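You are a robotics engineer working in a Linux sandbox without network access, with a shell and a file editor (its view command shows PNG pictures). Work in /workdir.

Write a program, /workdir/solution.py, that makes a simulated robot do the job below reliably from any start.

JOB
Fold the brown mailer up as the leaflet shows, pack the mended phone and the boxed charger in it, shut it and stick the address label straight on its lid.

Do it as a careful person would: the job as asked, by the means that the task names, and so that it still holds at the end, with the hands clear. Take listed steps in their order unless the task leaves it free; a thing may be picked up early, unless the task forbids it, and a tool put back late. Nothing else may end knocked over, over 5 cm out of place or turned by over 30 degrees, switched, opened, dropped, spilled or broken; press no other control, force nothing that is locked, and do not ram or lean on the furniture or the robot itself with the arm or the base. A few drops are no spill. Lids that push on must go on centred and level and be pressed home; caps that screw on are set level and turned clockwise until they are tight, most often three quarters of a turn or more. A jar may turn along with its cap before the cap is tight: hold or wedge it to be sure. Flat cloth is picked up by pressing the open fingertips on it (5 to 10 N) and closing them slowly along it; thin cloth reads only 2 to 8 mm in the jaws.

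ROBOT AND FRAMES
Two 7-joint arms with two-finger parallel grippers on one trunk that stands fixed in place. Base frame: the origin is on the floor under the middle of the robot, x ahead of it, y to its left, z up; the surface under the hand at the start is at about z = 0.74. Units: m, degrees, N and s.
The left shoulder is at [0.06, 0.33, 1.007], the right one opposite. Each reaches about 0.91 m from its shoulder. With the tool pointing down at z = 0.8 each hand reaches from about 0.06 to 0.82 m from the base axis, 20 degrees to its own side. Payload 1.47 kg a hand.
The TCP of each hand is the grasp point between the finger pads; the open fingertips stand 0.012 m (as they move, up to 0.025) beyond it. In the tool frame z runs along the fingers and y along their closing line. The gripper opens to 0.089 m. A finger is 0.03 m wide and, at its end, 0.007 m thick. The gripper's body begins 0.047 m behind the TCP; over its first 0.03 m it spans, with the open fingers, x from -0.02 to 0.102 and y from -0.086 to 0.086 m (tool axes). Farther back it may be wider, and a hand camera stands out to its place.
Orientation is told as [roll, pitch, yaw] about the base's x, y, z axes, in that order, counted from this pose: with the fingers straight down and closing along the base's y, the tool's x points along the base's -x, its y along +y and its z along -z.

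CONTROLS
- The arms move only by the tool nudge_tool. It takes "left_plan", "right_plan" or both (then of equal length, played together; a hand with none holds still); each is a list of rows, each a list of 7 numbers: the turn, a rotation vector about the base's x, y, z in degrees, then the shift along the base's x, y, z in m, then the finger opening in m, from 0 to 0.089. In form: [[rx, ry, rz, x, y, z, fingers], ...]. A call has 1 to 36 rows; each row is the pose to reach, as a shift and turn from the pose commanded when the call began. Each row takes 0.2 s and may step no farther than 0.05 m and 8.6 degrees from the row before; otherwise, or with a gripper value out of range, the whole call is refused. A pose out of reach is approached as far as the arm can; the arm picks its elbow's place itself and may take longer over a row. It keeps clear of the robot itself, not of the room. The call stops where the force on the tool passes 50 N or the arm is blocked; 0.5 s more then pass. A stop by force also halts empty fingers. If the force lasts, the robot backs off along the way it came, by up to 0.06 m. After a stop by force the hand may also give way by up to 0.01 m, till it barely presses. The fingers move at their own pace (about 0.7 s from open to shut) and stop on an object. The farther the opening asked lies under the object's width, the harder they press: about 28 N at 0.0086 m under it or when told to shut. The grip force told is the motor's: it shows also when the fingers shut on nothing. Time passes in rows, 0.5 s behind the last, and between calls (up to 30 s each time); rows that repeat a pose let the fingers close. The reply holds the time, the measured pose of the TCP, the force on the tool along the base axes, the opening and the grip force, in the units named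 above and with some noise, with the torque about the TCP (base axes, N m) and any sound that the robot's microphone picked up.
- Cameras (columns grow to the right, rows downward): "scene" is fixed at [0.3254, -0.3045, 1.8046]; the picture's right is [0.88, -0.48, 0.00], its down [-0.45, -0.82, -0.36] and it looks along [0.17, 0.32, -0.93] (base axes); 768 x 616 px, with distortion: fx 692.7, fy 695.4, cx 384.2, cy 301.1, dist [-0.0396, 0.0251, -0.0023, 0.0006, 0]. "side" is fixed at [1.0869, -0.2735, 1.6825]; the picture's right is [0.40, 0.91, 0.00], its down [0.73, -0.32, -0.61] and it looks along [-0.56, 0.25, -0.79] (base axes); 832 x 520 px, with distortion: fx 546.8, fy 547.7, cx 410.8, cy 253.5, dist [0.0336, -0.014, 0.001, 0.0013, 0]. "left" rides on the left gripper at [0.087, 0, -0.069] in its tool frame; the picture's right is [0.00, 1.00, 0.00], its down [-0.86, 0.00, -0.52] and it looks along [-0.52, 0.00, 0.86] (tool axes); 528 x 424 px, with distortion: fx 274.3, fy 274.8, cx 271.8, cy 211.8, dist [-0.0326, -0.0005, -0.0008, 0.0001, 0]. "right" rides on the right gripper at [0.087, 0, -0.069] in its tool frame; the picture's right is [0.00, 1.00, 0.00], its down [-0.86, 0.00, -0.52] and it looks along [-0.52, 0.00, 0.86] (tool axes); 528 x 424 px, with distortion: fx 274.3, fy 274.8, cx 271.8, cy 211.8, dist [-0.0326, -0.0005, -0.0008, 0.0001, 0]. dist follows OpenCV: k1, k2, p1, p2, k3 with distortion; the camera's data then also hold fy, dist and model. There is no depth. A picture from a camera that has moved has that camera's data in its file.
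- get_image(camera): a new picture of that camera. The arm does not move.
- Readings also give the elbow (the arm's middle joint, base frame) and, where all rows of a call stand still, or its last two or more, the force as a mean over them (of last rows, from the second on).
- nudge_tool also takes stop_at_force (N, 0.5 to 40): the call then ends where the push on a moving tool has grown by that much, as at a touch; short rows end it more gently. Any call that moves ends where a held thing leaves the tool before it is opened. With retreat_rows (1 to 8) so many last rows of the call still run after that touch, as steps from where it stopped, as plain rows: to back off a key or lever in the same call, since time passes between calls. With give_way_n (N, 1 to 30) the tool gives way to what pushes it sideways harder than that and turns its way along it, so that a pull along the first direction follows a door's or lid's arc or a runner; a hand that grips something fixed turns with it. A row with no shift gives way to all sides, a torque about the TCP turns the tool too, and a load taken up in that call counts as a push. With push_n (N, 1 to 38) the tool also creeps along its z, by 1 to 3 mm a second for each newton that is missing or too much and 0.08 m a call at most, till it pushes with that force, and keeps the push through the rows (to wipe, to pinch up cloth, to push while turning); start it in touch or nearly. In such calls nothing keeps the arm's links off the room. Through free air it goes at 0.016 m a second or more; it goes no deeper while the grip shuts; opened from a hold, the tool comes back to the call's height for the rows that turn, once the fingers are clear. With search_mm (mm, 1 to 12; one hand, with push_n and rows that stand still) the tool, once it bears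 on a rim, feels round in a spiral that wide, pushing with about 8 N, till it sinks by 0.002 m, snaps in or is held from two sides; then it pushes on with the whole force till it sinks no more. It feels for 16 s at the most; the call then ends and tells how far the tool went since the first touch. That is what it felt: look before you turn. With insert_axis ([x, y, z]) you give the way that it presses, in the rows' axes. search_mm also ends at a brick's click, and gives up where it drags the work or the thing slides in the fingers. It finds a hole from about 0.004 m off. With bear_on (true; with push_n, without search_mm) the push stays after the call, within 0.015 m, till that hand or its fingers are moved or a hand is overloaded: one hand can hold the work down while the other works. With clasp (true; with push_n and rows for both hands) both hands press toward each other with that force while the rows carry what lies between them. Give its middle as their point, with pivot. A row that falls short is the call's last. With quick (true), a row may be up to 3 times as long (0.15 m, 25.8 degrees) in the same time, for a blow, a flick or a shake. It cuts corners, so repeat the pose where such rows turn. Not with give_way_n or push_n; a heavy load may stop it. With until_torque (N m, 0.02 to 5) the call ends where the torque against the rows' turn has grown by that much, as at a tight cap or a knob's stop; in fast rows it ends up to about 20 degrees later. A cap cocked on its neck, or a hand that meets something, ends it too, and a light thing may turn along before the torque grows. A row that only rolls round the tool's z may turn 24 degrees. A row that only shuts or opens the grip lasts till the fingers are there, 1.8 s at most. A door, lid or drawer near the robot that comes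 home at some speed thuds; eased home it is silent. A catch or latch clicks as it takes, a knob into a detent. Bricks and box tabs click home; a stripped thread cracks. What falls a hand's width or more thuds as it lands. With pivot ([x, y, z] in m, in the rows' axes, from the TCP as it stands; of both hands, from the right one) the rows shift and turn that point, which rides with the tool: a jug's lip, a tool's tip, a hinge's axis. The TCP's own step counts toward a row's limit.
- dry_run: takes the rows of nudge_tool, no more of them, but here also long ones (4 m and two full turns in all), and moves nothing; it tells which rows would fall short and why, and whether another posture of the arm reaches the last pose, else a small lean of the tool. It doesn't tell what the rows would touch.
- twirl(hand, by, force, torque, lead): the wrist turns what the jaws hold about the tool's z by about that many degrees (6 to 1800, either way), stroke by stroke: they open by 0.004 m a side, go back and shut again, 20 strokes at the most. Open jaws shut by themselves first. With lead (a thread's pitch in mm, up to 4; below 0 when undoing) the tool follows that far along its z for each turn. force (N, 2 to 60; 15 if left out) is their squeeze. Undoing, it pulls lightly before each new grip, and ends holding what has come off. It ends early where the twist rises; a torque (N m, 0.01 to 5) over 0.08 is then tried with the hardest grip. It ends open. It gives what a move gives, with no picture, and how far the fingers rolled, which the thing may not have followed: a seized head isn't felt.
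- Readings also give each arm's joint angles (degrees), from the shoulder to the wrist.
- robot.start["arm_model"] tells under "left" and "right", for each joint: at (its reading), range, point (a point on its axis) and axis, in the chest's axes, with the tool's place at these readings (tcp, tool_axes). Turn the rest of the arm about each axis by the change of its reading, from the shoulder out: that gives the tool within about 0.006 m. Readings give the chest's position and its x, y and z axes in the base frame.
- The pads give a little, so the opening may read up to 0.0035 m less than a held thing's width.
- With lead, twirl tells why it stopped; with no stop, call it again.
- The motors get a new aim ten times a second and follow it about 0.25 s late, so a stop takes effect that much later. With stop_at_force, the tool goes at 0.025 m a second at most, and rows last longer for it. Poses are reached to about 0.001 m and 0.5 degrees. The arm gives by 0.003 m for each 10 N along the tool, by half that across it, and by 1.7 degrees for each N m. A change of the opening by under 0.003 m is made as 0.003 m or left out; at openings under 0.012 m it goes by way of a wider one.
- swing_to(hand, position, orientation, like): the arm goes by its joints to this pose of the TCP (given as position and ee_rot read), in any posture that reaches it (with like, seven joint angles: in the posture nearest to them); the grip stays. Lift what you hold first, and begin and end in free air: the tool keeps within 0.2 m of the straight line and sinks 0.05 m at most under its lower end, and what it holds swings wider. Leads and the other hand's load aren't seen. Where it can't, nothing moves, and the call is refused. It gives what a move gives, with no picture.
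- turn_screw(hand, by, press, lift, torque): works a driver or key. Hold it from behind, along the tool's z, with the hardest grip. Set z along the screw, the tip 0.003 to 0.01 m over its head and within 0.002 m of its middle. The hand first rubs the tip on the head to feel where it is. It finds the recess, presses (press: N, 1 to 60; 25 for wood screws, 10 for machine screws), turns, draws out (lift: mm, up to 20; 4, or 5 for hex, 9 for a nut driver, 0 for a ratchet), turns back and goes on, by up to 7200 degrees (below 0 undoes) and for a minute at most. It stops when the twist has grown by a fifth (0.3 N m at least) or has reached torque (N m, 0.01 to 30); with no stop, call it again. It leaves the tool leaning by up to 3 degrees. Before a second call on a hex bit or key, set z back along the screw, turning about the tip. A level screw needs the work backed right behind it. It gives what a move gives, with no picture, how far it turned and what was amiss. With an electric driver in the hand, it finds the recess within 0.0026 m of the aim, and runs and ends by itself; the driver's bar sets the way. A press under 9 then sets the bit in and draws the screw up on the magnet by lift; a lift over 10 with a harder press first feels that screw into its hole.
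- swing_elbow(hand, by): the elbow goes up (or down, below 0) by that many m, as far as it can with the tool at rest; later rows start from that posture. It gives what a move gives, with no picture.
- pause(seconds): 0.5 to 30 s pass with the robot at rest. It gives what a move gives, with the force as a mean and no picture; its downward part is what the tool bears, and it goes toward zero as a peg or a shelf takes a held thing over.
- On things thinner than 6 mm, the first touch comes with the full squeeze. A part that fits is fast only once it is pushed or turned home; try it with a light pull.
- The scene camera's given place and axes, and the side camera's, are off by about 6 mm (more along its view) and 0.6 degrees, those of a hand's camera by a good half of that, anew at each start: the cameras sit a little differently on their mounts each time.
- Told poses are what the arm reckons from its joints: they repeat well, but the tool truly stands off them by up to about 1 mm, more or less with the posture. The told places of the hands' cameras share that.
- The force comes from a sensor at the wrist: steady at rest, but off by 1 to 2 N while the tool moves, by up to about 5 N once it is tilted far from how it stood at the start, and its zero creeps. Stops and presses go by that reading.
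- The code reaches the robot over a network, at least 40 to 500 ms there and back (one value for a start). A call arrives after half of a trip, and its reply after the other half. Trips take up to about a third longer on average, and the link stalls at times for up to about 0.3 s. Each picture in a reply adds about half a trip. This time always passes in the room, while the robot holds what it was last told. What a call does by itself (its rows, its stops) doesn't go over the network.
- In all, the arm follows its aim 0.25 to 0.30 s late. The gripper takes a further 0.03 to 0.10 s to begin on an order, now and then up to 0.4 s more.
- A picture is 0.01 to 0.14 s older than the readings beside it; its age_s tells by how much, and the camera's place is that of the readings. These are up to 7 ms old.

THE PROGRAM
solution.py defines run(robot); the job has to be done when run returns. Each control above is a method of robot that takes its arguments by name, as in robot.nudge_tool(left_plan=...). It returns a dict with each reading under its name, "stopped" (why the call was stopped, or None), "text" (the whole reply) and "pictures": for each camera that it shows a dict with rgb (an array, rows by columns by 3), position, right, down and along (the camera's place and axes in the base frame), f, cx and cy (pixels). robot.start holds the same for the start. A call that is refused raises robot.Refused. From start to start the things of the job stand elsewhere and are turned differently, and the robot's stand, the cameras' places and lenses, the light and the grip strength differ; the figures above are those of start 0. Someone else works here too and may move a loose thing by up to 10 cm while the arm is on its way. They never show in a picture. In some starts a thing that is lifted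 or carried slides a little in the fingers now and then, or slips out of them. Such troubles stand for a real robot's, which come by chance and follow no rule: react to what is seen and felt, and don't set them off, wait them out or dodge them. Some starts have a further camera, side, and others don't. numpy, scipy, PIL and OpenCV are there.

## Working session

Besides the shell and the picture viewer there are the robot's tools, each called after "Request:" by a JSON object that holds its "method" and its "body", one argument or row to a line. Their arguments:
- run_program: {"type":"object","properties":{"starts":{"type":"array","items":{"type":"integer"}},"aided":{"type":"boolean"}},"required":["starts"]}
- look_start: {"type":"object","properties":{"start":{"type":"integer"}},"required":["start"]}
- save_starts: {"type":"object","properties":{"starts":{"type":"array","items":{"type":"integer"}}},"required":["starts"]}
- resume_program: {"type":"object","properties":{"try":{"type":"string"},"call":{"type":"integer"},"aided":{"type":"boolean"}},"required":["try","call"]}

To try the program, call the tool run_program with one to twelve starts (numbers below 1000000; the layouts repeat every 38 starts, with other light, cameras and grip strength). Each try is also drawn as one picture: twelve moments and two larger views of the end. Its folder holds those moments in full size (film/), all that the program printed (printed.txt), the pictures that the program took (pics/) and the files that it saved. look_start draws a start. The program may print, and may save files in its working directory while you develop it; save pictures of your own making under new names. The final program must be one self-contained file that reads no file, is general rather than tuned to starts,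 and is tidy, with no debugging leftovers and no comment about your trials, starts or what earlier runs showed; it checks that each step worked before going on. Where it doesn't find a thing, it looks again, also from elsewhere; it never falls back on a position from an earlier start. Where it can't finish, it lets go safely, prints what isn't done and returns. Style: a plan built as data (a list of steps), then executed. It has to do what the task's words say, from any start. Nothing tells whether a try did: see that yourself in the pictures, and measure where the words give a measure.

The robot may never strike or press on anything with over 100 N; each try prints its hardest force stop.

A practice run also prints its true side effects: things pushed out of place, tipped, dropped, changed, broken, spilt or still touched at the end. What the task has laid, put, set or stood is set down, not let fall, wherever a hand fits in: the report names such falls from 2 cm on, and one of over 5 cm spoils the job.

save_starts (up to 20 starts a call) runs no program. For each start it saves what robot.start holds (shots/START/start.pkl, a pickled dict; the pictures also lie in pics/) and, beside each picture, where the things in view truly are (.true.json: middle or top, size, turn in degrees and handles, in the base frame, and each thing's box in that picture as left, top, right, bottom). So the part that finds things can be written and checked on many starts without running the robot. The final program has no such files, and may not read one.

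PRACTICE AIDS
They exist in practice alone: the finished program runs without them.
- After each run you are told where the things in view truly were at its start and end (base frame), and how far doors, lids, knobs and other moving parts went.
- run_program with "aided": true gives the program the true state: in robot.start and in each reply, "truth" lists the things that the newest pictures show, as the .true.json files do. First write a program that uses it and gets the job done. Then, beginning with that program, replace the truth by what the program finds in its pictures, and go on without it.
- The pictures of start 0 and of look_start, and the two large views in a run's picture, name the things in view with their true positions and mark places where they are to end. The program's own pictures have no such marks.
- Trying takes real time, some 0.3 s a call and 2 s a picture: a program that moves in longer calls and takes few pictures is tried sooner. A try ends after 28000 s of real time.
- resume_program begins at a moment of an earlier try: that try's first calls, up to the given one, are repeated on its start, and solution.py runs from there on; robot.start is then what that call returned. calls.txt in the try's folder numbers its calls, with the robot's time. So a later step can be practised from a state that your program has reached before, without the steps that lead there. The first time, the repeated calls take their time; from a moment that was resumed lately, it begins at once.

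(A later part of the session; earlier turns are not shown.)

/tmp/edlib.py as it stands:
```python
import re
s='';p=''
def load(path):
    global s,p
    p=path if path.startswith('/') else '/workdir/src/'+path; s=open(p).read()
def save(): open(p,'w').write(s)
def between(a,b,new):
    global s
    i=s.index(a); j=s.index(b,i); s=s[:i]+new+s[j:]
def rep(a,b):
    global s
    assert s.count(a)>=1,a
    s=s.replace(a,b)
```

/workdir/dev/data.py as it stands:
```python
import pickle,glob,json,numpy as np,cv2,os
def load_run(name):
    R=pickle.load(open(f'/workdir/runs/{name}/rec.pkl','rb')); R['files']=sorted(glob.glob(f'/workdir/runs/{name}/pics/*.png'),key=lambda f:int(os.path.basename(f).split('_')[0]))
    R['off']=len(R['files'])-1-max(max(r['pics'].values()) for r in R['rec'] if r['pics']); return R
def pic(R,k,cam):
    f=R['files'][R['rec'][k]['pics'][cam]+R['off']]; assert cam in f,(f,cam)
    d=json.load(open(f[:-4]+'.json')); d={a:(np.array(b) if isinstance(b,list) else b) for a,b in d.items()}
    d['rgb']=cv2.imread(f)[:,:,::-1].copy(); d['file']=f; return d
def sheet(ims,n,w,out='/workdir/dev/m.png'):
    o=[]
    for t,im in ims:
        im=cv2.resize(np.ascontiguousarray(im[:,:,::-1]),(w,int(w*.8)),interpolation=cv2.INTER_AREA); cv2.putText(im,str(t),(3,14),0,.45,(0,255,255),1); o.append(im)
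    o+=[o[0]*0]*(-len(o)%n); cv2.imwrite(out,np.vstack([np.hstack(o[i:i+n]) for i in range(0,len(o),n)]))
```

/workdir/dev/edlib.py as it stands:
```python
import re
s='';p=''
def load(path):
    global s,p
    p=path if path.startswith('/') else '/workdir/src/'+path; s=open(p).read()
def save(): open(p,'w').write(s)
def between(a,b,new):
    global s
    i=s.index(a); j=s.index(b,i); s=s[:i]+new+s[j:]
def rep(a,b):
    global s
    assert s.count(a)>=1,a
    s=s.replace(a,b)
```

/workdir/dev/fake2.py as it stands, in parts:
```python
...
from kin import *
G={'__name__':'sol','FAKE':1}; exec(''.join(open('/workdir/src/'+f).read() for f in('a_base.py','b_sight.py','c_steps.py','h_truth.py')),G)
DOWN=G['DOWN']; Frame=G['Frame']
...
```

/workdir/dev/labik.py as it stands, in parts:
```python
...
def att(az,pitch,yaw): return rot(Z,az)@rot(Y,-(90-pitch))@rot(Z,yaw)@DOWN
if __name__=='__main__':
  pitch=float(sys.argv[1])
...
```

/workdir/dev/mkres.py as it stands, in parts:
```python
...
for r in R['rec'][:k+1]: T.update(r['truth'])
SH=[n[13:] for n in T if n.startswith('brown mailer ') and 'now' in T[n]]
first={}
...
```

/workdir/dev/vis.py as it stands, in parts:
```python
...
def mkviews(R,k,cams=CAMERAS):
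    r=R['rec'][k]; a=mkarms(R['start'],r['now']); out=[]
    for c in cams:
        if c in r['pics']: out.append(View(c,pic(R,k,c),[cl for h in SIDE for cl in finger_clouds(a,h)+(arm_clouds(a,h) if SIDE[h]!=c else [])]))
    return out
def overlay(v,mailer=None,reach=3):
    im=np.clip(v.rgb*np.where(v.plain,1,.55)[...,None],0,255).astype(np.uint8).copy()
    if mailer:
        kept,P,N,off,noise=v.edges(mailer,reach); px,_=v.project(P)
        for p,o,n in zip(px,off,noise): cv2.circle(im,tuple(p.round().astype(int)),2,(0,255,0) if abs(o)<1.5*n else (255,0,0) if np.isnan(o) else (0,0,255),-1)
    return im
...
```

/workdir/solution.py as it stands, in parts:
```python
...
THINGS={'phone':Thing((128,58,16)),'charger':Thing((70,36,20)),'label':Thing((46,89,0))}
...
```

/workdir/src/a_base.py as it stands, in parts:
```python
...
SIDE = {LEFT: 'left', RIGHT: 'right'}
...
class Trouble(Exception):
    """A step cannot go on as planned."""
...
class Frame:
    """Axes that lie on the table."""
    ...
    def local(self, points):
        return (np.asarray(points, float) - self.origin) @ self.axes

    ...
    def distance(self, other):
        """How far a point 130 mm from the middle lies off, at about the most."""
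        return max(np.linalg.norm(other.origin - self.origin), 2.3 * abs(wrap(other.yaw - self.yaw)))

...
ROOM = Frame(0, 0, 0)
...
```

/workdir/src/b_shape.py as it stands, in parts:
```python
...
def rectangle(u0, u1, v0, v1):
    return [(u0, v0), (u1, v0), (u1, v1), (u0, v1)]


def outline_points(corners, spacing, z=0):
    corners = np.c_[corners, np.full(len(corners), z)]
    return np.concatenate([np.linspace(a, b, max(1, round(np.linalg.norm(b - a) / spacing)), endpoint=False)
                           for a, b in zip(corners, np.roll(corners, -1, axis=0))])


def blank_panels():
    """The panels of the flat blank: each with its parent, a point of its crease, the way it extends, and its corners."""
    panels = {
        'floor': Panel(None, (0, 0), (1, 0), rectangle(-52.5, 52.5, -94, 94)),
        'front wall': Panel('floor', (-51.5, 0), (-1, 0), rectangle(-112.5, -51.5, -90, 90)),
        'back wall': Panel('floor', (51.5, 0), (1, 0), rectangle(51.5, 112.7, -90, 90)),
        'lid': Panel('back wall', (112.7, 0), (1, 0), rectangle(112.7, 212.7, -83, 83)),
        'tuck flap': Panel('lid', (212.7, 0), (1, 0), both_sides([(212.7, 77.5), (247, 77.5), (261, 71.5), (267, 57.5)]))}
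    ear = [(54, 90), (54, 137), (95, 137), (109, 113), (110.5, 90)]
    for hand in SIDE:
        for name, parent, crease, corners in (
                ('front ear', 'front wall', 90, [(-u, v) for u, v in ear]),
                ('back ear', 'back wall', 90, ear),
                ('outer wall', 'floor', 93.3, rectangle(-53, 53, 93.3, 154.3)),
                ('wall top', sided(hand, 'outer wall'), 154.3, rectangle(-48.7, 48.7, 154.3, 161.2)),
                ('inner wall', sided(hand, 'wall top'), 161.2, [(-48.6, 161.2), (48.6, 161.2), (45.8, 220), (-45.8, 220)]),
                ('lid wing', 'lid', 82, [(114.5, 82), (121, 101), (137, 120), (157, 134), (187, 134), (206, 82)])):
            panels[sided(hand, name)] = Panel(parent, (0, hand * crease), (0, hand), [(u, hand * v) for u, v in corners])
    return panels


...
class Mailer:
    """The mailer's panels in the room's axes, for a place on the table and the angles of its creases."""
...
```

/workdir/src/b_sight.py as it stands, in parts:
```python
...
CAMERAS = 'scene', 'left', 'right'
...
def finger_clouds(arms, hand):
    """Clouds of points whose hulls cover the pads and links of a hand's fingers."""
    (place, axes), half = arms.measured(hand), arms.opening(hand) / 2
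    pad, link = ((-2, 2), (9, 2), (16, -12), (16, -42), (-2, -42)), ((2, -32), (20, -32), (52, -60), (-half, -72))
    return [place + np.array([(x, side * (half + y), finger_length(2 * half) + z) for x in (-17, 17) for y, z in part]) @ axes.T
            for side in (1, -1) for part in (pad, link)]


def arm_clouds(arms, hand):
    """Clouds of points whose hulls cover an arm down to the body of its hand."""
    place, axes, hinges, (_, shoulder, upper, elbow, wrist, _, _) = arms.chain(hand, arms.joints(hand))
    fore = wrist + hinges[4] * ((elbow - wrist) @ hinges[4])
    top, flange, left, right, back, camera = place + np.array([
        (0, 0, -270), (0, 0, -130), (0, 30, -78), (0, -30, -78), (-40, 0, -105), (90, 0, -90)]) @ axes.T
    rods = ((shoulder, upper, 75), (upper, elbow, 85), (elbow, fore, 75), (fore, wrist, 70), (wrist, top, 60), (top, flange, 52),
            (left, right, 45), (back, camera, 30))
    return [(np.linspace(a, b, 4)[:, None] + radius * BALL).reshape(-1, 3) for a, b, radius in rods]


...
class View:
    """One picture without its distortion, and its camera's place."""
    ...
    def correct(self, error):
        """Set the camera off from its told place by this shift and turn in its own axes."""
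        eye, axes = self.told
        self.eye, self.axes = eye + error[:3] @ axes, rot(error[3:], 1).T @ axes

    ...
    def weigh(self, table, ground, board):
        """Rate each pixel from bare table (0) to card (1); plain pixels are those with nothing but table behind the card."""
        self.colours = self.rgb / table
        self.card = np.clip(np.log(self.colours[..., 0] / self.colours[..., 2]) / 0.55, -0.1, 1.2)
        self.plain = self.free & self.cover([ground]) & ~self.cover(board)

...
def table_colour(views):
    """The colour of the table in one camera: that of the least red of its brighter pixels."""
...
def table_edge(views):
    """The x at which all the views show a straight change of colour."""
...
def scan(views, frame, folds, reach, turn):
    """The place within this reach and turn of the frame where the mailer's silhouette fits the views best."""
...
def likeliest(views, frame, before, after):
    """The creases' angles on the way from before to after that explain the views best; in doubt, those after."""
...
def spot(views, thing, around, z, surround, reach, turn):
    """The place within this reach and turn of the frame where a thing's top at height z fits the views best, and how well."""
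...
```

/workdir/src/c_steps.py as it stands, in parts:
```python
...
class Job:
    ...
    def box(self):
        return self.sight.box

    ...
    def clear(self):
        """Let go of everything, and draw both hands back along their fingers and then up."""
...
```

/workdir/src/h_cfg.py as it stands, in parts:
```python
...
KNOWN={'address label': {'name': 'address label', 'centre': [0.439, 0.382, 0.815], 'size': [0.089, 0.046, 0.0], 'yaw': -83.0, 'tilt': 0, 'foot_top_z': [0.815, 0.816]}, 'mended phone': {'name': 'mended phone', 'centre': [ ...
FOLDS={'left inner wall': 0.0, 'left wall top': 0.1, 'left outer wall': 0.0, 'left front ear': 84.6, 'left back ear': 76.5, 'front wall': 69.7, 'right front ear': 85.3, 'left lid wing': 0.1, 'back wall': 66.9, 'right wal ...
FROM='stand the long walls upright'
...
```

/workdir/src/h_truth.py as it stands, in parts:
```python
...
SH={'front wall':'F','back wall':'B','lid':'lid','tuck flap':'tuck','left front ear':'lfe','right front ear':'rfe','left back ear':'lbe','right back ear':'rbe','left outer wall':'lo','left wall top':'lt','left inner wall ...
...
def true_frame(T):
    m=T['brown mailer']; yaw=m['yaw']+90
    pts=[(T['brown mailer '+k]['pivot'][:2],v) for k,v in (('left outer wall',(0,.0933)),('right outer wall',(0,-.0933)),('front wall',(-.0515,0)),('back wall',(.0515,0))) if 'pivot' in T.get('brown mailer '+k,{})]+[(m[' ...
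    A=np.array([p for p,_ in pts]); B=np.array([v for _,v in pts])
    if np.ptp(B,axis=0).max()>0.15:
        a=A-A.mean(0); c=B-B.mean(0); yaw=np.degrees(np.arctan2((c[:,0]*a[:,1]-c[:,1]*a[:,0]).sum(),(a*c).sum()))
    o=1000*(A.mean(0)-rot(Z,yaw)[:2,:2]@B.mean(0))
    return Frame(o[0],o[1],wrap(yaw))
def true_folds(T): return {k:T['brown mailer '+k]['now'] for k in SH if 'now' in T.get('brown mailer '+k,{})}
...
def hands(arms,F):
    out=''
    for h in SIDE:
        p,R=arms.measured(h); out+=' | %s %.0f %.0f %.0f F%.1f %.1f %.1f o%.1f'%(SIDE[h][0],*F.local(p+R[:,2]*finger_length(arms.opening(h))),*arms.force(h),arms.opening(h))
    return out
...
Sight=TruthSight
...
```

View /workdir/dev/m.png

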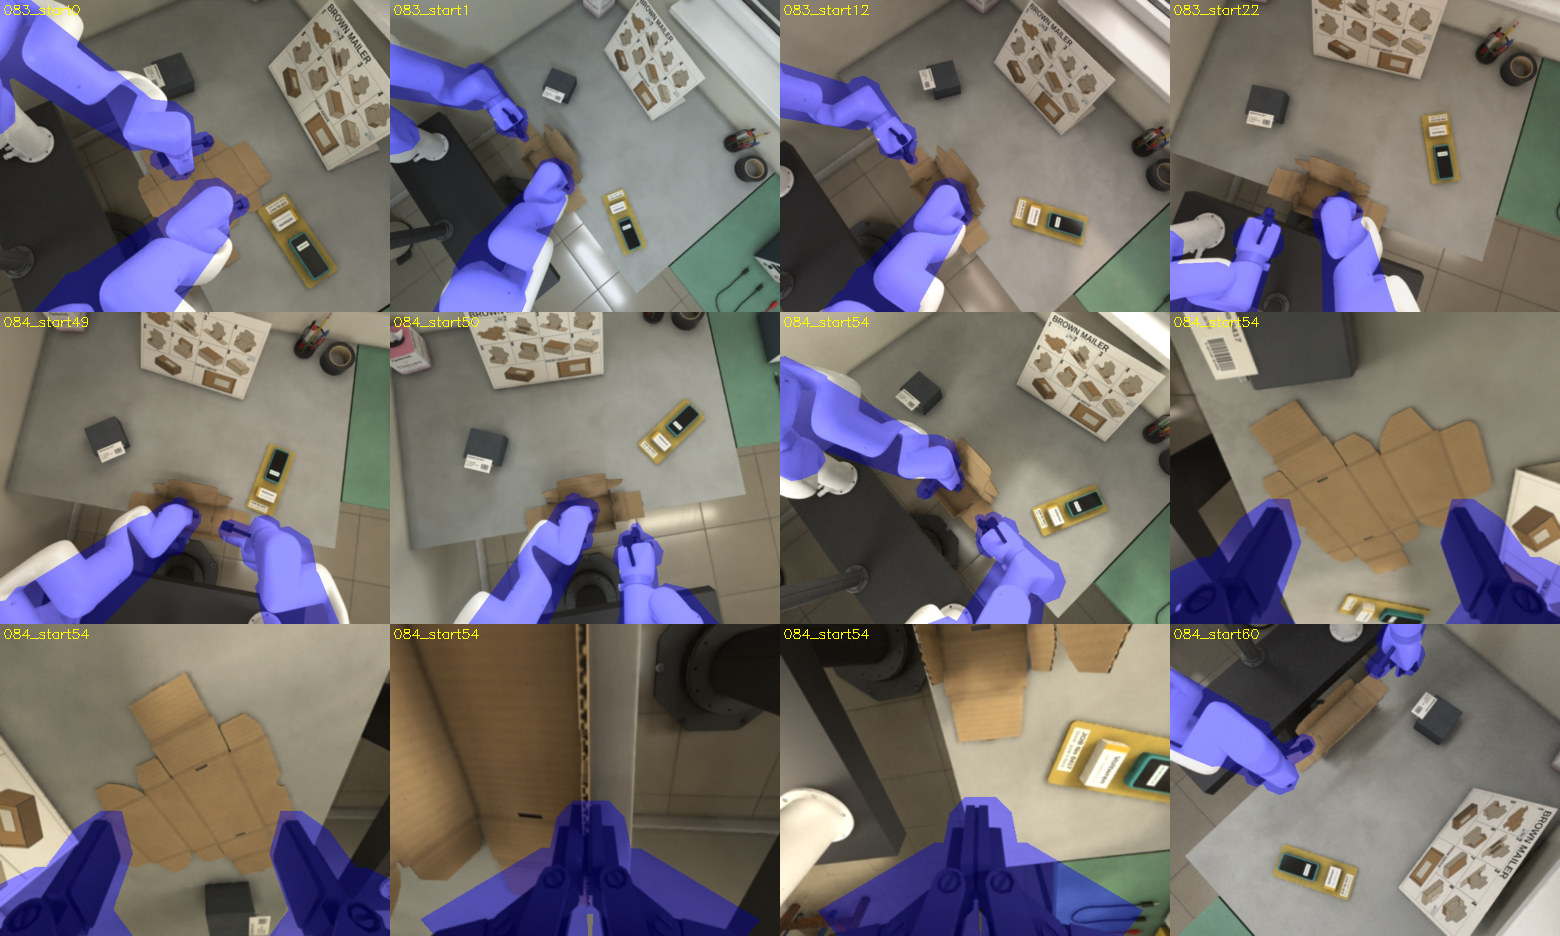

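```bash
cd /workdir; cat > /tmp/e.py <<'E'
exec(open('/workdir/dev/edlib.py').read())
load('b_sight.py')
rep('''    rods = ((shoulder, upper, 75), (upper, elbow, 85), (elbow, fore, 75), (fore, wrist, 70), (wrist, top, 60), (top, flange, 52),
            (left, right, 45), (back, camera, 30))
''','''    bulge = hand * 65 * hinges[5]
    rods = ((shoulder, upper, 75), (upper, elbow + hand * 45 * hinges[3], 80), (elbow, fore, 75), (fore, wrist, 65),
            ((fore + wrist + bulge) / 2, wrist + bulge, 55), (wrist, top, 60), (top, flange, 52), (left, right, 45), (back, camera, 30))
''')
s+='''class Sight:
    """Finds the things and follows the mailer, with the scene camera and the two on the hands."""

    def __init__(self, robot, arms):
        self.robot, self.arms = robot, arms
        self.errors, self.table = np.zeros((3, 6)), {}
        self.box, self.edge, self.places = Frame(510, 0, 0), 270, {}
        self.expected = self.folds = dict.fromkeys(CREASES, 0)

    def pictures(self, cameras=CAMERAS):
        views = []
        for camera in cameras:
            picture = self.robot.get_image(camera=camera)['pictures'][camera]
            hidden = [cloud for hand in SIDE for cloud in finger_clouds(self.arms, hand)
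                      + (arm_clouds(self.arms, hand) if SIDE[hand] != camera else [])]
            views.append(View(camera, picture, hidden))
        return views

    def read(self, views):
        """Apply what is known of the cameras and the table to the views."""
        ground = ROOM.place(outline_points(rectangle(self.edge + 5, self.edge + 540, -540, 540), 25))
        board = [place.place(np.r_[outline_points(rectangle(-u, u, -v, v), 25), outline_points(rectangle(-u, u, -v, v), 25, top)])
                 for place, (u, v), top in self.obstacles() if top < 40]
        for view in views:
            view.correct(self.errors[CAMERAS.index(view.camera)])
            view.weigh(self.table[view.camera], ground, board)
        return views

    def obstacles(self):
        """What stands on the table: its place, half its length and width, and its height."""
        return [(place, np.array(THINGS[name].size[:2]) / 2 + 1, THINGS[name].size[2] + self.foot(name, place))
                for name, place in self.places.items()]

    def foot(self, name, place):
        """How high above the table a thing at this place lies."""
        if name in ('board', 'feeder'):
            return 0
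        size = THINGS['board'].size
        return size[2] * np.all(np.abs(self.places['board'].local(place.origin)[:2]) < np.array(size[:2]) / 2 + 12)

    def survey(self, views):
        """Find the table's edge, the flat blank and the other things; the blank also trues up the cameras."""
        self.table = {camera: table_colour([view for view in views if view.camera == camera]) for camera in CAMERAS}
        self.errors, self.places = np.zeros((3, 6)), {}
        self.edge = table_edge(self.read(views))
        found = fit(views, scan(self.read(views), Frame(510, 0, 0), self.folds, 200, 85), self.folds, self.errors, True)
        if found.matched < max(200, 0.7 * found.seen):
            raise Trouble('the flat mailer is not in sight')
        self.box, self.errors = found.frame, found.errors
        self.edge = table_edge(self.read(views))
        self.locate(views, 'board', Frame(600, -300, 0), 280, 180)
        self.locate(views, 'feeder', Frame(600, 300, 0), 280, 60)
        for name in ('phone', 'charger'):
            self.locate(views, name, self.places['board'], 125, 180)

    def locate(self, views, name, around, reach, turn):
        thing, loose = THINGS[name], name in ('phone', 'charger')
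        surround = np.average([BARE, YELLOW], axis=0, weights=(1, 2 * loose))
        place, score = spot(views, thing, around, thing.size[2] + self.foot(name, around), surround, reach, turn)
        if score < 0.42:
            raise Trouble(f'the {name} is not in sight')
        self.places[name] = place
        return place

    def track(self, folds):
        """Follow the mailer, whose creases should now have these angles.  Tells whether it was seen."""
        views, hoped = self.read(self.pictures()), {**self.expected, **folds}
        found = fit(views, self.box, hoped, self.errors)
        self.expected = likeliest(views, found.frame, self.expected, hoped) if folds else hoped
        if any(abs(self.expected[name] - hoped[name]) > 1 for name in folds):
            found = fit(views, self.box, self.expected, self.errors)
        if found.matched < 0.65 * found.seen:
            moved = fit(views, scan(views, self.box, self.expected, 130, 45), self.expected, self.errors)
            found = moved if moved.matched > 1.3 * found.matched + 5 else found
        self.box, self.folds = found.frame, found.folds
        return found.matched > 0.4 * found.seen


'''
save()
E
python3 /tmp/e.py
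cat > dev/replay.py <<'E'
exec(open('/workdir/dev/vis.py').read())
_fit=fit; LAST=[]
def fit(*a,**k): r=_fit(*a,**k); LAST.append(r); return r
def replay(run,show=(),verbose=True,upto=999):
    R=load_run(run); S=Sight(None,None); ims=[]; E=[]
    S.survey([v for k in range(5) if R['rec'][k]['kind']=='survey' or k==4 for v in mkviews(R,k)]); prev=None; TF={}
    for k,r in enumerate(R['rec'][:upto]):
        if r['kind']!='track' or 'brown mailer' not in r['truth']: continue
        T=true_frame(r['truth']); TF.update(true_folds(r['truth'])); P=Frame(*r['prior'])
        if prev and P.distance(prev)>.3: S.box=P
        prev=T; folds=dict(r['folds'])
        if folds.get('back wall')==76: folds={'back wall':78,'left back ear':-10,'right back ear':-10}
        if 'right front ear' in folds or 'left front ear' in folds and len(folds)==1: folds['front wall']=71
        if any('back ear' in n for n in folds) and len(folds)==1: folds['back wall']=71
        V=mkviews(R,k); S.pictures=lambda:V; LAST.clear(); t=time.time(); ok=S.track(folds); f=LAST[-1]
        d=T.local(S.box.origin); E.append((d[0],d[1],S.box.yaw-T.yaw))
        bad=' '.join('%s %.0f/%.0f'%(SH[n],S.folds[n],TF[n]) for n in TF if n in S.folds and (abs(S.folds[n]-TF[n])>7 or n in r['folds']))
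        if verbose and (verbose>1 or max(abs(d[0]),abs(d[1]))>2.5 or abs(E[-1][2])>1.2 or bad or not ok or f.matched<.65*f.seen):
            print(k,r['where'][-16:],'e %.1f %.1f %.1f'%E[-1],'%d/%d'%(f.matched,f.seen),'n%d'%len(LAST),'' if ok else 'LOST',bad)
        if k in show: ims+=[(f'{k} {v.camera}',overlay(v,Mailer(S.box,S.folds))) for v in V]
    E=np.array(E); print(run,'rms',np.sqrt((E**2).mean(0)).round(1),'max',np.abs(E).max(0).round(1),len(E))
    if ims: sheet(ims,3,528)
if __name__=='__main__':
    replay(sys.argv[1],[int(a) for a in sys.argv[3:]],1,int(sys.argv[2]))
E
(python3 dev/replay.py 084_start54 38 > /tmp/a &  python3 dev/replay.py 084_start50 77 > /tmp/b; wait); cat /tmp/a /tmp/b
```

```text
15  e -0.4 -0.7 0.4 257/265 n1  B 34/35
17  e -0.1 -0.4 0.2 177/184 n1  rbe -12/0 B 81/80
18 t_wall/take_base e -0.0 -0.1 0.3 206/211 n1  rbe -11/0
20  e -0.1 -0.2 0.4 284/292 n1  F 76/75
26  e 0.4 -1.0 0.2 93/94 n1  rfe 85/85
27  e 0.1 -0.6 0.0 131/132 n1  rbe 78/78
28  e 0.1 -0.8 0.5 153/157 n1  ro 39/0
29 /take_front_wall e 0.9 -0.6 0.5 147/150 n1  ro 38/0
30 /take_front_wall e 0.1 -0.4 0.0 137/139 n1  ro 38/0
34  e -0.8 0.5 -0.3 111/111 n1  lfe 85/85
35  e -0.3 0.4 -0.2 126/126 n1  lbe 79/76
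36  e -0.4 -0.4 -0.3 140/143 n1  lo 39/0
084_start54 rms [0.5 0.8 0.2] max [0.9 1.3 0.5] 34
12  e -0.2 0.5 0.3 316/321 n1  B 35/36
14  e 0.1 0.4 0.1 217/222 n1  lbe -12/0 rbe -12/0 B 82/81
15 t_wall/take_base e -0.1 0.5 0.1 239/244 n1  rbe -11/0
17  e -0.3 0.1 0.4 324/332 n1  F 79/78
20 ready_side/carry e 0.7 0.1 -0.0 157/161 n1  F 76/85
21 y_side/take_base e 0.7 0.3 -0.0 161/167 n1  F 76/85
22 y_side/take_base e 0.6 0.2 0.1 161/167 n1  F 76/85
24  e 0.6 0.3 -0.1 126/126 n1  rfe 85/90
25  e -0.1 0.7 -0.1 136/139 n2  rbe 56/79
26  e 0.1 0.5 -0.5 148/160 n1  rbe 57/79 ro 40/0
27 y_side/take_base e 0.3 0.7 -0.6 202/213 n1  rbe 62/79
28 y_side/take_base e -0.0 0.6 -0.3 142/145 n1  rbe 56/72
29  e -0.0 0.8 -0.3 119/119 n1  lfe 85/87 rbe 56/72
30  e 0.2 0.7 -0.2 137/138 n1  lbe 79/78 rbe 56/72
31  e -0.2 -0.2 -0.3 156/158 n1  rbe 56/72 lo 39/0
33 l_side/take_ears e -0.5 0.8 -0.0 130/138 n1  lfe 92/100 lbe 90/92 rbe 59/72 ro 31/39 F 90/93 B 87/88
34 l_side/take_ears e 2.0 -0.2 0.4 238/263 n2  lfe 92/100 rbe 56/80 ro 38/50 rt 0/42 ri 0/9
35 l_side/take_ears e 0.4 0.5 0.4 133/147 n1  lfe 92/101 lbe 90/93 rbe 56/80 rt 0/42 ri 0/9 F 90/93 B 87/88
36 l_side/take_ears e -0.5 0.4 -0.0 150/171 n2  lfe 92/101 rbe 56/80 ro 38/50 rt 0/42 ri 0/9
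37 l_side/take_ears e -0.3 1.1 -0.5 137/151 n1  lfe 92/101 lbe 90/90 rbe 56/80 rt 0/42 ri 0/9 F 90/93 B 86/87
46  e 0.5 0.3 0.4 215/231 n1  lfe 92/108 rbe 57/80 ro 89/50 rt 94/42 ri 86/9
47 e/take_side_wall e 0.7 0.6 0.0 221/259 n1  lbe 90/79 rbe 57/80 rt 94/70 ri 86/108
48 e/take_side_wall e 0.2 0.7 -0.2 152/158 n1  lbe 90/79 rbe 58/90 rt 94/71 ri 86/109
55  e 0.3 -0.3 0.0 241/263 n1  lbe 90/79 rbe 58/90 lo 90/30 lt 94/81 li 86/99 rt 94/70 ri 86/110
56 /take_front_wall e -0.8 0.6 -0.0 167/212 n1  rbe 56/90 lt 94/81 li 86/99 rt 94/69 ri 86/110
57 /take_front_wall e -1.3 2.3 -1.0 39/199 n2  rbe 56/90 lt 94/80 li 86/99 rt 94/69 ri 86/65
58 carry_box/carry e 0.7 0.6 -0.1 151/253 n2  rbe 56/85 lt 93/80 li 86/99 ro 90/51 rt 94/44 ri 86/65
59  e 0.4 0.6 -0.1 152/248 n2  rbe 56/85 lt 93/80 li 86/99 ro 90/51 rt 94/44 ri 86/65
60 /take_front_wall e 1.0 -1.1 0.3 164/306 n2  rbe 56/85 lt 94/80 li 86/99 ro 89/51 rt 94/44 ri 86/65
61 /take_front_wall e 0.5 -1.1 -0.5 157/240 n1  rbe 42/85 lt 93/80 li 86/99 ro 90/51 rt 94/44 ri 86/65
62  e 0.2 -1.0 -0.6 170/261 n1  rbe 45/86 lt 93/80 li 86/99 ro 90/51 rt 94/44 ri 86/65 lw 93/95
63 /take_front_wall e 1.0 -0.9 -0.1 145/296 n2  rbe 55/86 lt 94/79 li 86/100 ro 90/51 rt 94/44 ri 86/65
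64 /take_front_wall e 0.7 0.4 -0.2 134/240 n2  rbe 57/86 lt 94/79 li 86/100 ro 90/51 rt 94/44 ri 86/65
65  e 0.5 0.5 -0.6 134/234 n3  rbe 57/84 lt 94/79 li 86/100 ro 90/51 rt 94/44 ri 86/65 rw 37/95
66  e 0.4 0.4 -0.7 164/270 n3  rbe 54/84 lt 94/79 li 86/100 ro 90/51 rt 94/44 ri 86/65 lid -40/-47 tuck 50/0 rw 38/95
69 pack e 0.6 -1.0 -0.0 119/187 n2  rbe 56/85 lt 94/79 li 86/100 ro 90/51 rt 94/44 ri 86/65 lid -39/-46 tuck 43/57 rw 37/94
70  e 0.4 -0.9 -0.2 156/246 n2  rbe 57/84 lt 93/79 li 86/100 ro 90/49 rt 94/44 ri 86/65 lid -39/-46 tuck 45/57 rw 36/94
73 pack e 0.6 -0.9 0.2 148/190 n1  rbe 56/84 lt 94/79 li 86/100 ro 90/49 rt 94/44 ri 86/65 tuck 43/57 rw 37/94
74  e 0.1 -1.2 -0.2 149/278 n2  rbe 56/84 lt 93/79 li 86/100 ro 89/49 rt 94/44 ri 86/65 lid -39/-46 tuck 44/57 rw 36/94
75 shut_lid e 0.2 -1.3 -0.1 189/302 n2  rbe 56/84 lt 94/79 li 86/100 ro 90/49 rt 94/44 ri 86/65 lid -39/-46 tuck 43/57 rw 36/94
76  e 0.0 -0.5 -0.6 247/321 n3  rbe 56/86 lt 94/78 li 86/101 ro 89/50 rt 94/47 ri 86/71 lid 59/-3 tuck 76/74 rw 37/72
084_start50 rms [0.5 0.7 0.3] max [2.  2.3 1. ] 55
```

```bash
cd /workdir; ls; wc -l src/*.py; cat src/mk; cat src/a_base.py
```

```text
dev
pics
runs
shots
solution.py
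src
start0
  314 src/a_base.py
  112 src/b_shape.py
  310 src/b_sight.py
  775 src/c_steps.py
    7 src/h_cfg.py
   17 src/h_res.py
   94 src/h_truth.py
 1629 total
#!/bin/sh
cd /workdir/src; cat a_base.py b_sight.py c_steps.py "$@" > ../solution.py; python3 -c "compile(open('../solution.py').read(),'s','exec')"; date
"""Fold a card mailer, pack a phone and a charger in it, shut it and stick a label on its lid.

The job is the list PLAN at the end of the file.  Lengths are in mm, angles in degrees, forces in N.
The mailer's own axes are u (from the front wall to the lid), v (to the left) and z (up from the table).
"""
import itertools
import re
from collections import namedtuple

import cv2
import numpy as np
from scipy import ndimage
from scipy.spatial.transform import Rotation

TABLE = 740.0
LEFT, RIGHT = 1, -1
SIDE = {LEFT: 'left', RIGHT: 'right'}
X, Y, Z = np.eye(3)
DOWN = np.diag([-1.0, 1.0, -1.0])


class Trouble(Exception):
    """A step cannot go on as planned."""


# ---------------------------------------------------------------- geometry
# A hand's pose is the vector [x, y, z of the fingertips, yaw, lean toward x, lean toward y, opening].

def cosd(angle):
    return np.cos(np.radians(angle))


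def sind(angle):
    return np.sin(np.radians(angle))


def wrap(angle, period=360):
    return (angle + period / 2) % period - period / 2


def rot(axis, angle):
    return Rotation.from_rotvec(np.asarray(axis, float) * np.radians(angle)).as_matrix()


def turn_between(start, end):
    return np.degrees(Rotation.from_matrix(end @ start.T).as_rotvec())


def finger_length(opening):
    """How far the fingertips stand beyond the TCP."""
    return np.interp(opening, [0, 4, 15, 30, 50, 70, 89], [24.1, 24.5, 25.2, 24.8, 22.9, 18.7, 12.3])


def attitude(pose):
    return rot([-pose[5], pose[4], 0], 1) @ rot(Z, pose[3]) @ DOWN


def tcp(pose):
    axes = attitude(pose)
    return pose[:3] - axes[:, 2] * finger_length(pose[6]), axes


def pose_like(pose, tip, axes):
    """The pose with this tip and these tool axes, and with the opening and nearly the yaw of the given one."""
    back = -axes[:, 2]
    lean = back[:2] / max(np.hypot(*back[:2]), 1e-9) * np.degrees(np.arccos(np.clip(back[2], -1, 1)))
    spin = rot([-lean[1], lean[0], 0], -1) @ axes @ DOWN
    yaw = pose[3] + wrap(np.degrees(np.arctan2(spin[1, 0], spin[0, 0])) - pose[3])
    return np.array([*tip, yaw, *lean, pose[6]])


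def shifted(pose, by):
    return np.r_[pose[:3] + by, pose[3:]]


def raised(pose, by):
    return shifted(pose, by * Z)


def at_height(pose, z):
    return raised(pose, TABLE + z - pose[2])


def opened(pose, opening):
    """Another opening with the fingertips kept in place."""
    return np.r_[pose[:6], opening]


def gripped(pose, opening):
    """Another opening with the wrist kept in place, for fingers that stop on a thing."""
    growth = finger_length(opening) - finger_length(pose[6])
    return opened(shifted(pose, attitude(pose)[:, 2] * growth), opening)


def resting(pose, z):
    """The pose at the height where its lowest fingertip corner is at z."""
    corners = np.array([(x, y * (pose[6] / 2 + 6.5), 0) for x in (-15, 15) for y in (-1, 1)])
    return at_height(pose, z - (corners @ attitude(pose).T)[:, 2].min())


def arc(centre, radius, angles, sign=1, gap=0):
    """Points beside a panel that swings up about a crease; at angle 0 the panel lies along sign."""
    return [(centre[0] + sign * (radius * cosd(a) + gap * sind(a)), centre[1] + radius * sind(a) - gap * cosd(a))
            for a in angles]


class Frame:
    """Axes that lie on the table."""

    def __init__(self, x, y, yaw):
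        self.x, self.y, self.yaw = x, y, yaw
        self.origin, self.axes = np.array([x, y, TABLE]), rot(Z, yaw)

    def place(self, points):
        return self.origin + np.asarray(points, float) @ self.axes.T

    def local(self, points):
        return (np.asarray(points, float) - self.origin) @ self.axes

    def toward(self, other, share):
        return Frame(*(self.origin + share * (other.origin - self.origin))[:2], self.yaw + share * (other.yaw - self.yaw))

    def distance(self, other):
        """How far a point 130 mm from the middle lies off, at about the most."""
        return max(np.linalg.norm(other.origin - self.origin), 2.3 * abs(wrap(other.yaw - self.yaw)))

    def carrying(self, pose, goal):
        """Where a hand's pose goes when it rides with these axes to the goal."""
        return pose_like(pose, goal.place(self.local(pose[:3])), goal.axes @ self.axes.T @ attitude(pose))

    def pose(self, hand, at, yaw=180, lean=(0, 0), opening=0, point=(0, 0, 0)):
        """The pose that puts a point of the fingertips at a place; given for the left, mirrored for the right hand."""
        mirror = np.array([1, hand, 1])
        lean = self.axes[:2, :2] @ (mirror[:2] * lean)
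        pose = np.array([0, 0, 0, 180 + hand * (yaw - 180) + self.yaw, *lean, opening], float)
        return shifted(pose, self.place(mirror * at) - attitude(pose) @ (mirror * point))


ROOM = Frame(0, 0, 0)


# ---------------------------------------------------------------- arms

class Arms:
    """Moves both hands through poses and keeps the newest readings."""

    def __init__(self, robot):
        self.robot, self.now, self.clicks = robot, robot.start, 0
        self.pose, self.aim = {}, {}
        for hand in SIDE:
            opening = min(self.opening(hand), 89)
            self.pose[hand] = np.array([0, 0, 0, 180, 0, 0, opening if opening > 4 else 0], float)
            self.sync(hand)

    def measured(self, hand):
        turn = Rotation.from_euler('xyz', self.now[SIDE[hand] + '_ee_rot'], degrees=True)
        return 1000 * np.array(self.now[SIDE[hand] + '_position']), turn.as_matrix() @ DOWN

    def opening(self, hand):
        return 1000 * self.now[SIDE[hand] + '_opening']

    def force(self, hand):
        return np.array(self.now[SIDE[hand] + '_ft_force'])

    def joints(self, hand):
        return np.array(self.now[SIDE[hand] + '_joint angles'], float)

    def sync(self, hand):
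        """Take the measured pose as the commanded one."""
        place, axes = self.aim[hand] = self.measured(hand)
        self.pose[hand] = pose_like(self.pose[hand], place + axes[:, 2] * finger_length(self.pose[hand][6]), axes)

    def rows(self, ways, step, turn):
        """Cut the ways of one or both hands into rows of at most this step and turn."""
        rows, last = [], {hand: self.pose[hand] for hand in ways}
        for i in range(max(map(len, ways.values()))):
            goal = {hand: way[min(i, len(way) - 1)] for hand, way in ways.items()}
            need = max(max(np.linalg.norm(tcp(goal[h])[0] - tcp(last[h])[0]) / step,
                           np.linalg.norm(goal[h][3:6] - last[h][3:6]) / turn) for h in ways)
            count = max(1, int(np.ceil(need - 1e-6)))
            rows += [{h: last[h] + (goal[h] - last[h]) * k / count for h in ways} for k in range(1, count + 1)]
            last = goal
        return rows

    def plan_row(self, hand, pose):
        place, axes = tcp(pose)
        return [*turn_between(self.aim[hand][1], axes).tolist(), *((place - self.aim[hand][0]) / 1000).tolist(),
                float(np.clip(pose[6], 0, 89)) / 1000]

    def move(self, ways, step=40, turn=7.5, dwell=0, loaded=False, **options):
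        """Go through the poses {hand: [pose, ...]}.  Tells whether the end was reached without an asked-for stop."""
        rows = self.rows(ways, step, turn)
        rows += rows[-1:] * dwell
        setbacks = 0
        while rows:
            far = [any(np.linalg.norm(turn_between(self.aim[h][1], attitude(row[h]))) > 170 for h in ways)
                   for row in rows[:36]]
            part = rows[:far.index(True)] if any(far) else rows[:36]
            plans = {SIDE[h] + '_plan': [self.plan_row(h, row[h]) for row in part] for h in ways}
            self.now = self.robot.nudge_tool(**plans, **options)
            self.clicks += 'heard: click' in self.now['text']
            short = re.search(r'out of reach.*', self.now['text'])
            why = self.now['stopped'] or (short and short.group())
            for hand in ways:
                self.pose[hand], self.aim[hand] = part[-1][hand], tcp(part[-1][hand])
                if why or 'push_n' in options:
                    self.sync(hand)
            if not why:
                rows = rows[len(part):]
                continue
            if 'as was asked' in why:
                return False
            setbacks += 1
            if setbacks > 6 or not ('out of reach' in why or 'left the tool' in why and not loaded):
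                raise Trouble(why)
            rest = rows[int(re.search(r'row (\d+)', why).group(1)) - ('left the tool' in why):]
            rows = self.rows({h: [row[h] for row in rest] for h in ways}, step, turn) if rest else []
        return True

    def go(self, hand, *way, **options):
        return self.move({hand: way}, **options)

    def settle(self, hand, *way, **options):
        """Move, come to rest and count from the measured pose."""
        self.go(hand, *way, dwell=1, **options)
        self.sync(hand)

    def bear(self, hand, force):
        """Press straight down and keep pressing."""
        self.go(hand, self.pose[hand], dwell=6, push_n=force, bear_on=True, insert_axis=[0, 0, -1])

    def press(self, hand, pose, force):
        self.settle(hand, raised(pose, 20), raised(pose, 4))
        self.bear(hand, force)

    def lift(self, hand, by=25):
        self.settle(hand, raised(self.pose[hand], by), step=15)

    def chain(self, hand, joints):
        """The TCP, the tool's axes, and each joint's axis and place at these joint angles."""
        model = self.robot.start['arm_model'][SIDE[hand]]
        turn, shift, axes, points = np.eye(3), 1000 * np.array(self.robot.start['chest position']), [], []
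        for axis, point, zero, angle in zip(np.array(model['axis']), 1000 * np.array(model['point']), model['at'], joints):
            axes.append(turn @ axis)
            points.append(turn @ point + shift)
            own = rot(axis / np.linalg.norm(axis), angle - zero)
            turn, shift = turn @ own, shift + turn @ (point - own @ point)
        return (turn @ model['tcp'] * 1000 + shift, turn @ np.array(model['tool_axes']).T,
                np.array(axes), np.array(points))

    def solve(self, hand, pose, joints):
        """Joint angles near the given ones that reach the pose with the third joint kept, and the miss."""
        place, axes = tcp(pose)
        joints, free = np.array(joints, float), [0, 1, 3, 4, 5, 6]
        for _ in range(60):
            at, tool, hinges, points = self.chain(hand, joints)
            miss = np.r_[place - at, 200 * np.radians(turn_between(tool, axes))]
            if np.abs(miss).max() < 1:
                break
            slope = np.vstack([np.cross(hinges, at - points).T, 200 * hinges.T])[:, free]
            change = slope.T @ np.linalg.solve(slope @ slope.T + 100 * np.eye(6), miss)
            joints[free] += np.degrees(change) * min(1, 0.4 / np.abs(change).max())
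            joints[[4, 6]] = wrap(joints[[4, 6]])
            joints[[3, 5]] = np.clip(joints[[3, 5]], (20, 2 if joints[5] > 0 else -95), 178)
        return joints, np.abs(miss).max()

    def posture(self, hand, pose):
        """The elbow-up posture for a pose with the least twisted forearm."""
        found = [self.solve(hand, pose, [20, 10, 0, 130, twist, 50, 0]) for twist in (0, 90, -90)]
        return min(found, key=lambda f: (round(f[1] / 10), abs(f[0][4])))[0]

    def swing(self, hand, pose, posture=None):
        """Go by the joints, through free air, with the opening as it is."""
        pose = opened(pose, self.pose[hand][6])
        place, axes = tcp(pose)
        posture = self.posture(hand, pose) if posture is None else posture
        self.now = self.robot.swing_to(
            hand=SIDE[hand], position=(place / 1000).tolist(), like=posture.tolist(),
            orientation=Rotation.from_matrix(axes @ DOWN).as_euler('xyz', degrees=True).tolist())
        self.pose[hand], self.aim[hand] = pose, (place, axes)
        if self.now['stopped']:
            self.sync(hand)
            raise Trouble(self.now['stopped'])

    def travel(self, hand, pose):
        """Go through free air: straight where the hand hardly turns, else by the joints."""
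        if np.linalg.norm(pose[3:6] - self.pose[hand][3:6]) < 25:
            self.go(hand, pose)
        else:
            self.swing(hand, pose)

    def lowest(self, hand, start, end):
        """How low above the table the TCP comes between two postures."""
        return min(self.chain(hand, joints)[0][2] for joints in np.linspace(start, end, 9)) - TABLE

    def safe_postures(self, hand, way, wall):
        """The postures for the first pose from which the whole way is reached clear of limits, table and the wall at this y."""
        found = []
        for twist, bend in ((0, -50), (90, 50), (-90, 50), (170, 50), (-170, 50)):
            chain = [[20, 10, 0, 130, twist, bend, 0]]
            for pose in way:
                joints, miss = self.solve(hand, pose, chain[-1])
                points = self.chain(hand, joints)[3]
                if (miss > 1 or joints[3] > 168 or abs(joints[4]) > 168 or abs(joints[6]) > 160
                        or not 12 < abs(joints[5]) < (120 if joints[5] > 0 else 88)
                        or len(chain) > 1 and np.abs(joints - chain[-1]).max() > 60
                        or points[3:6, 1].max() > wall or points[5, 2] < TABLE + 90):
                    break
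                chain.append(joints)
            else:
                found.append(chain[1])
        return found
```

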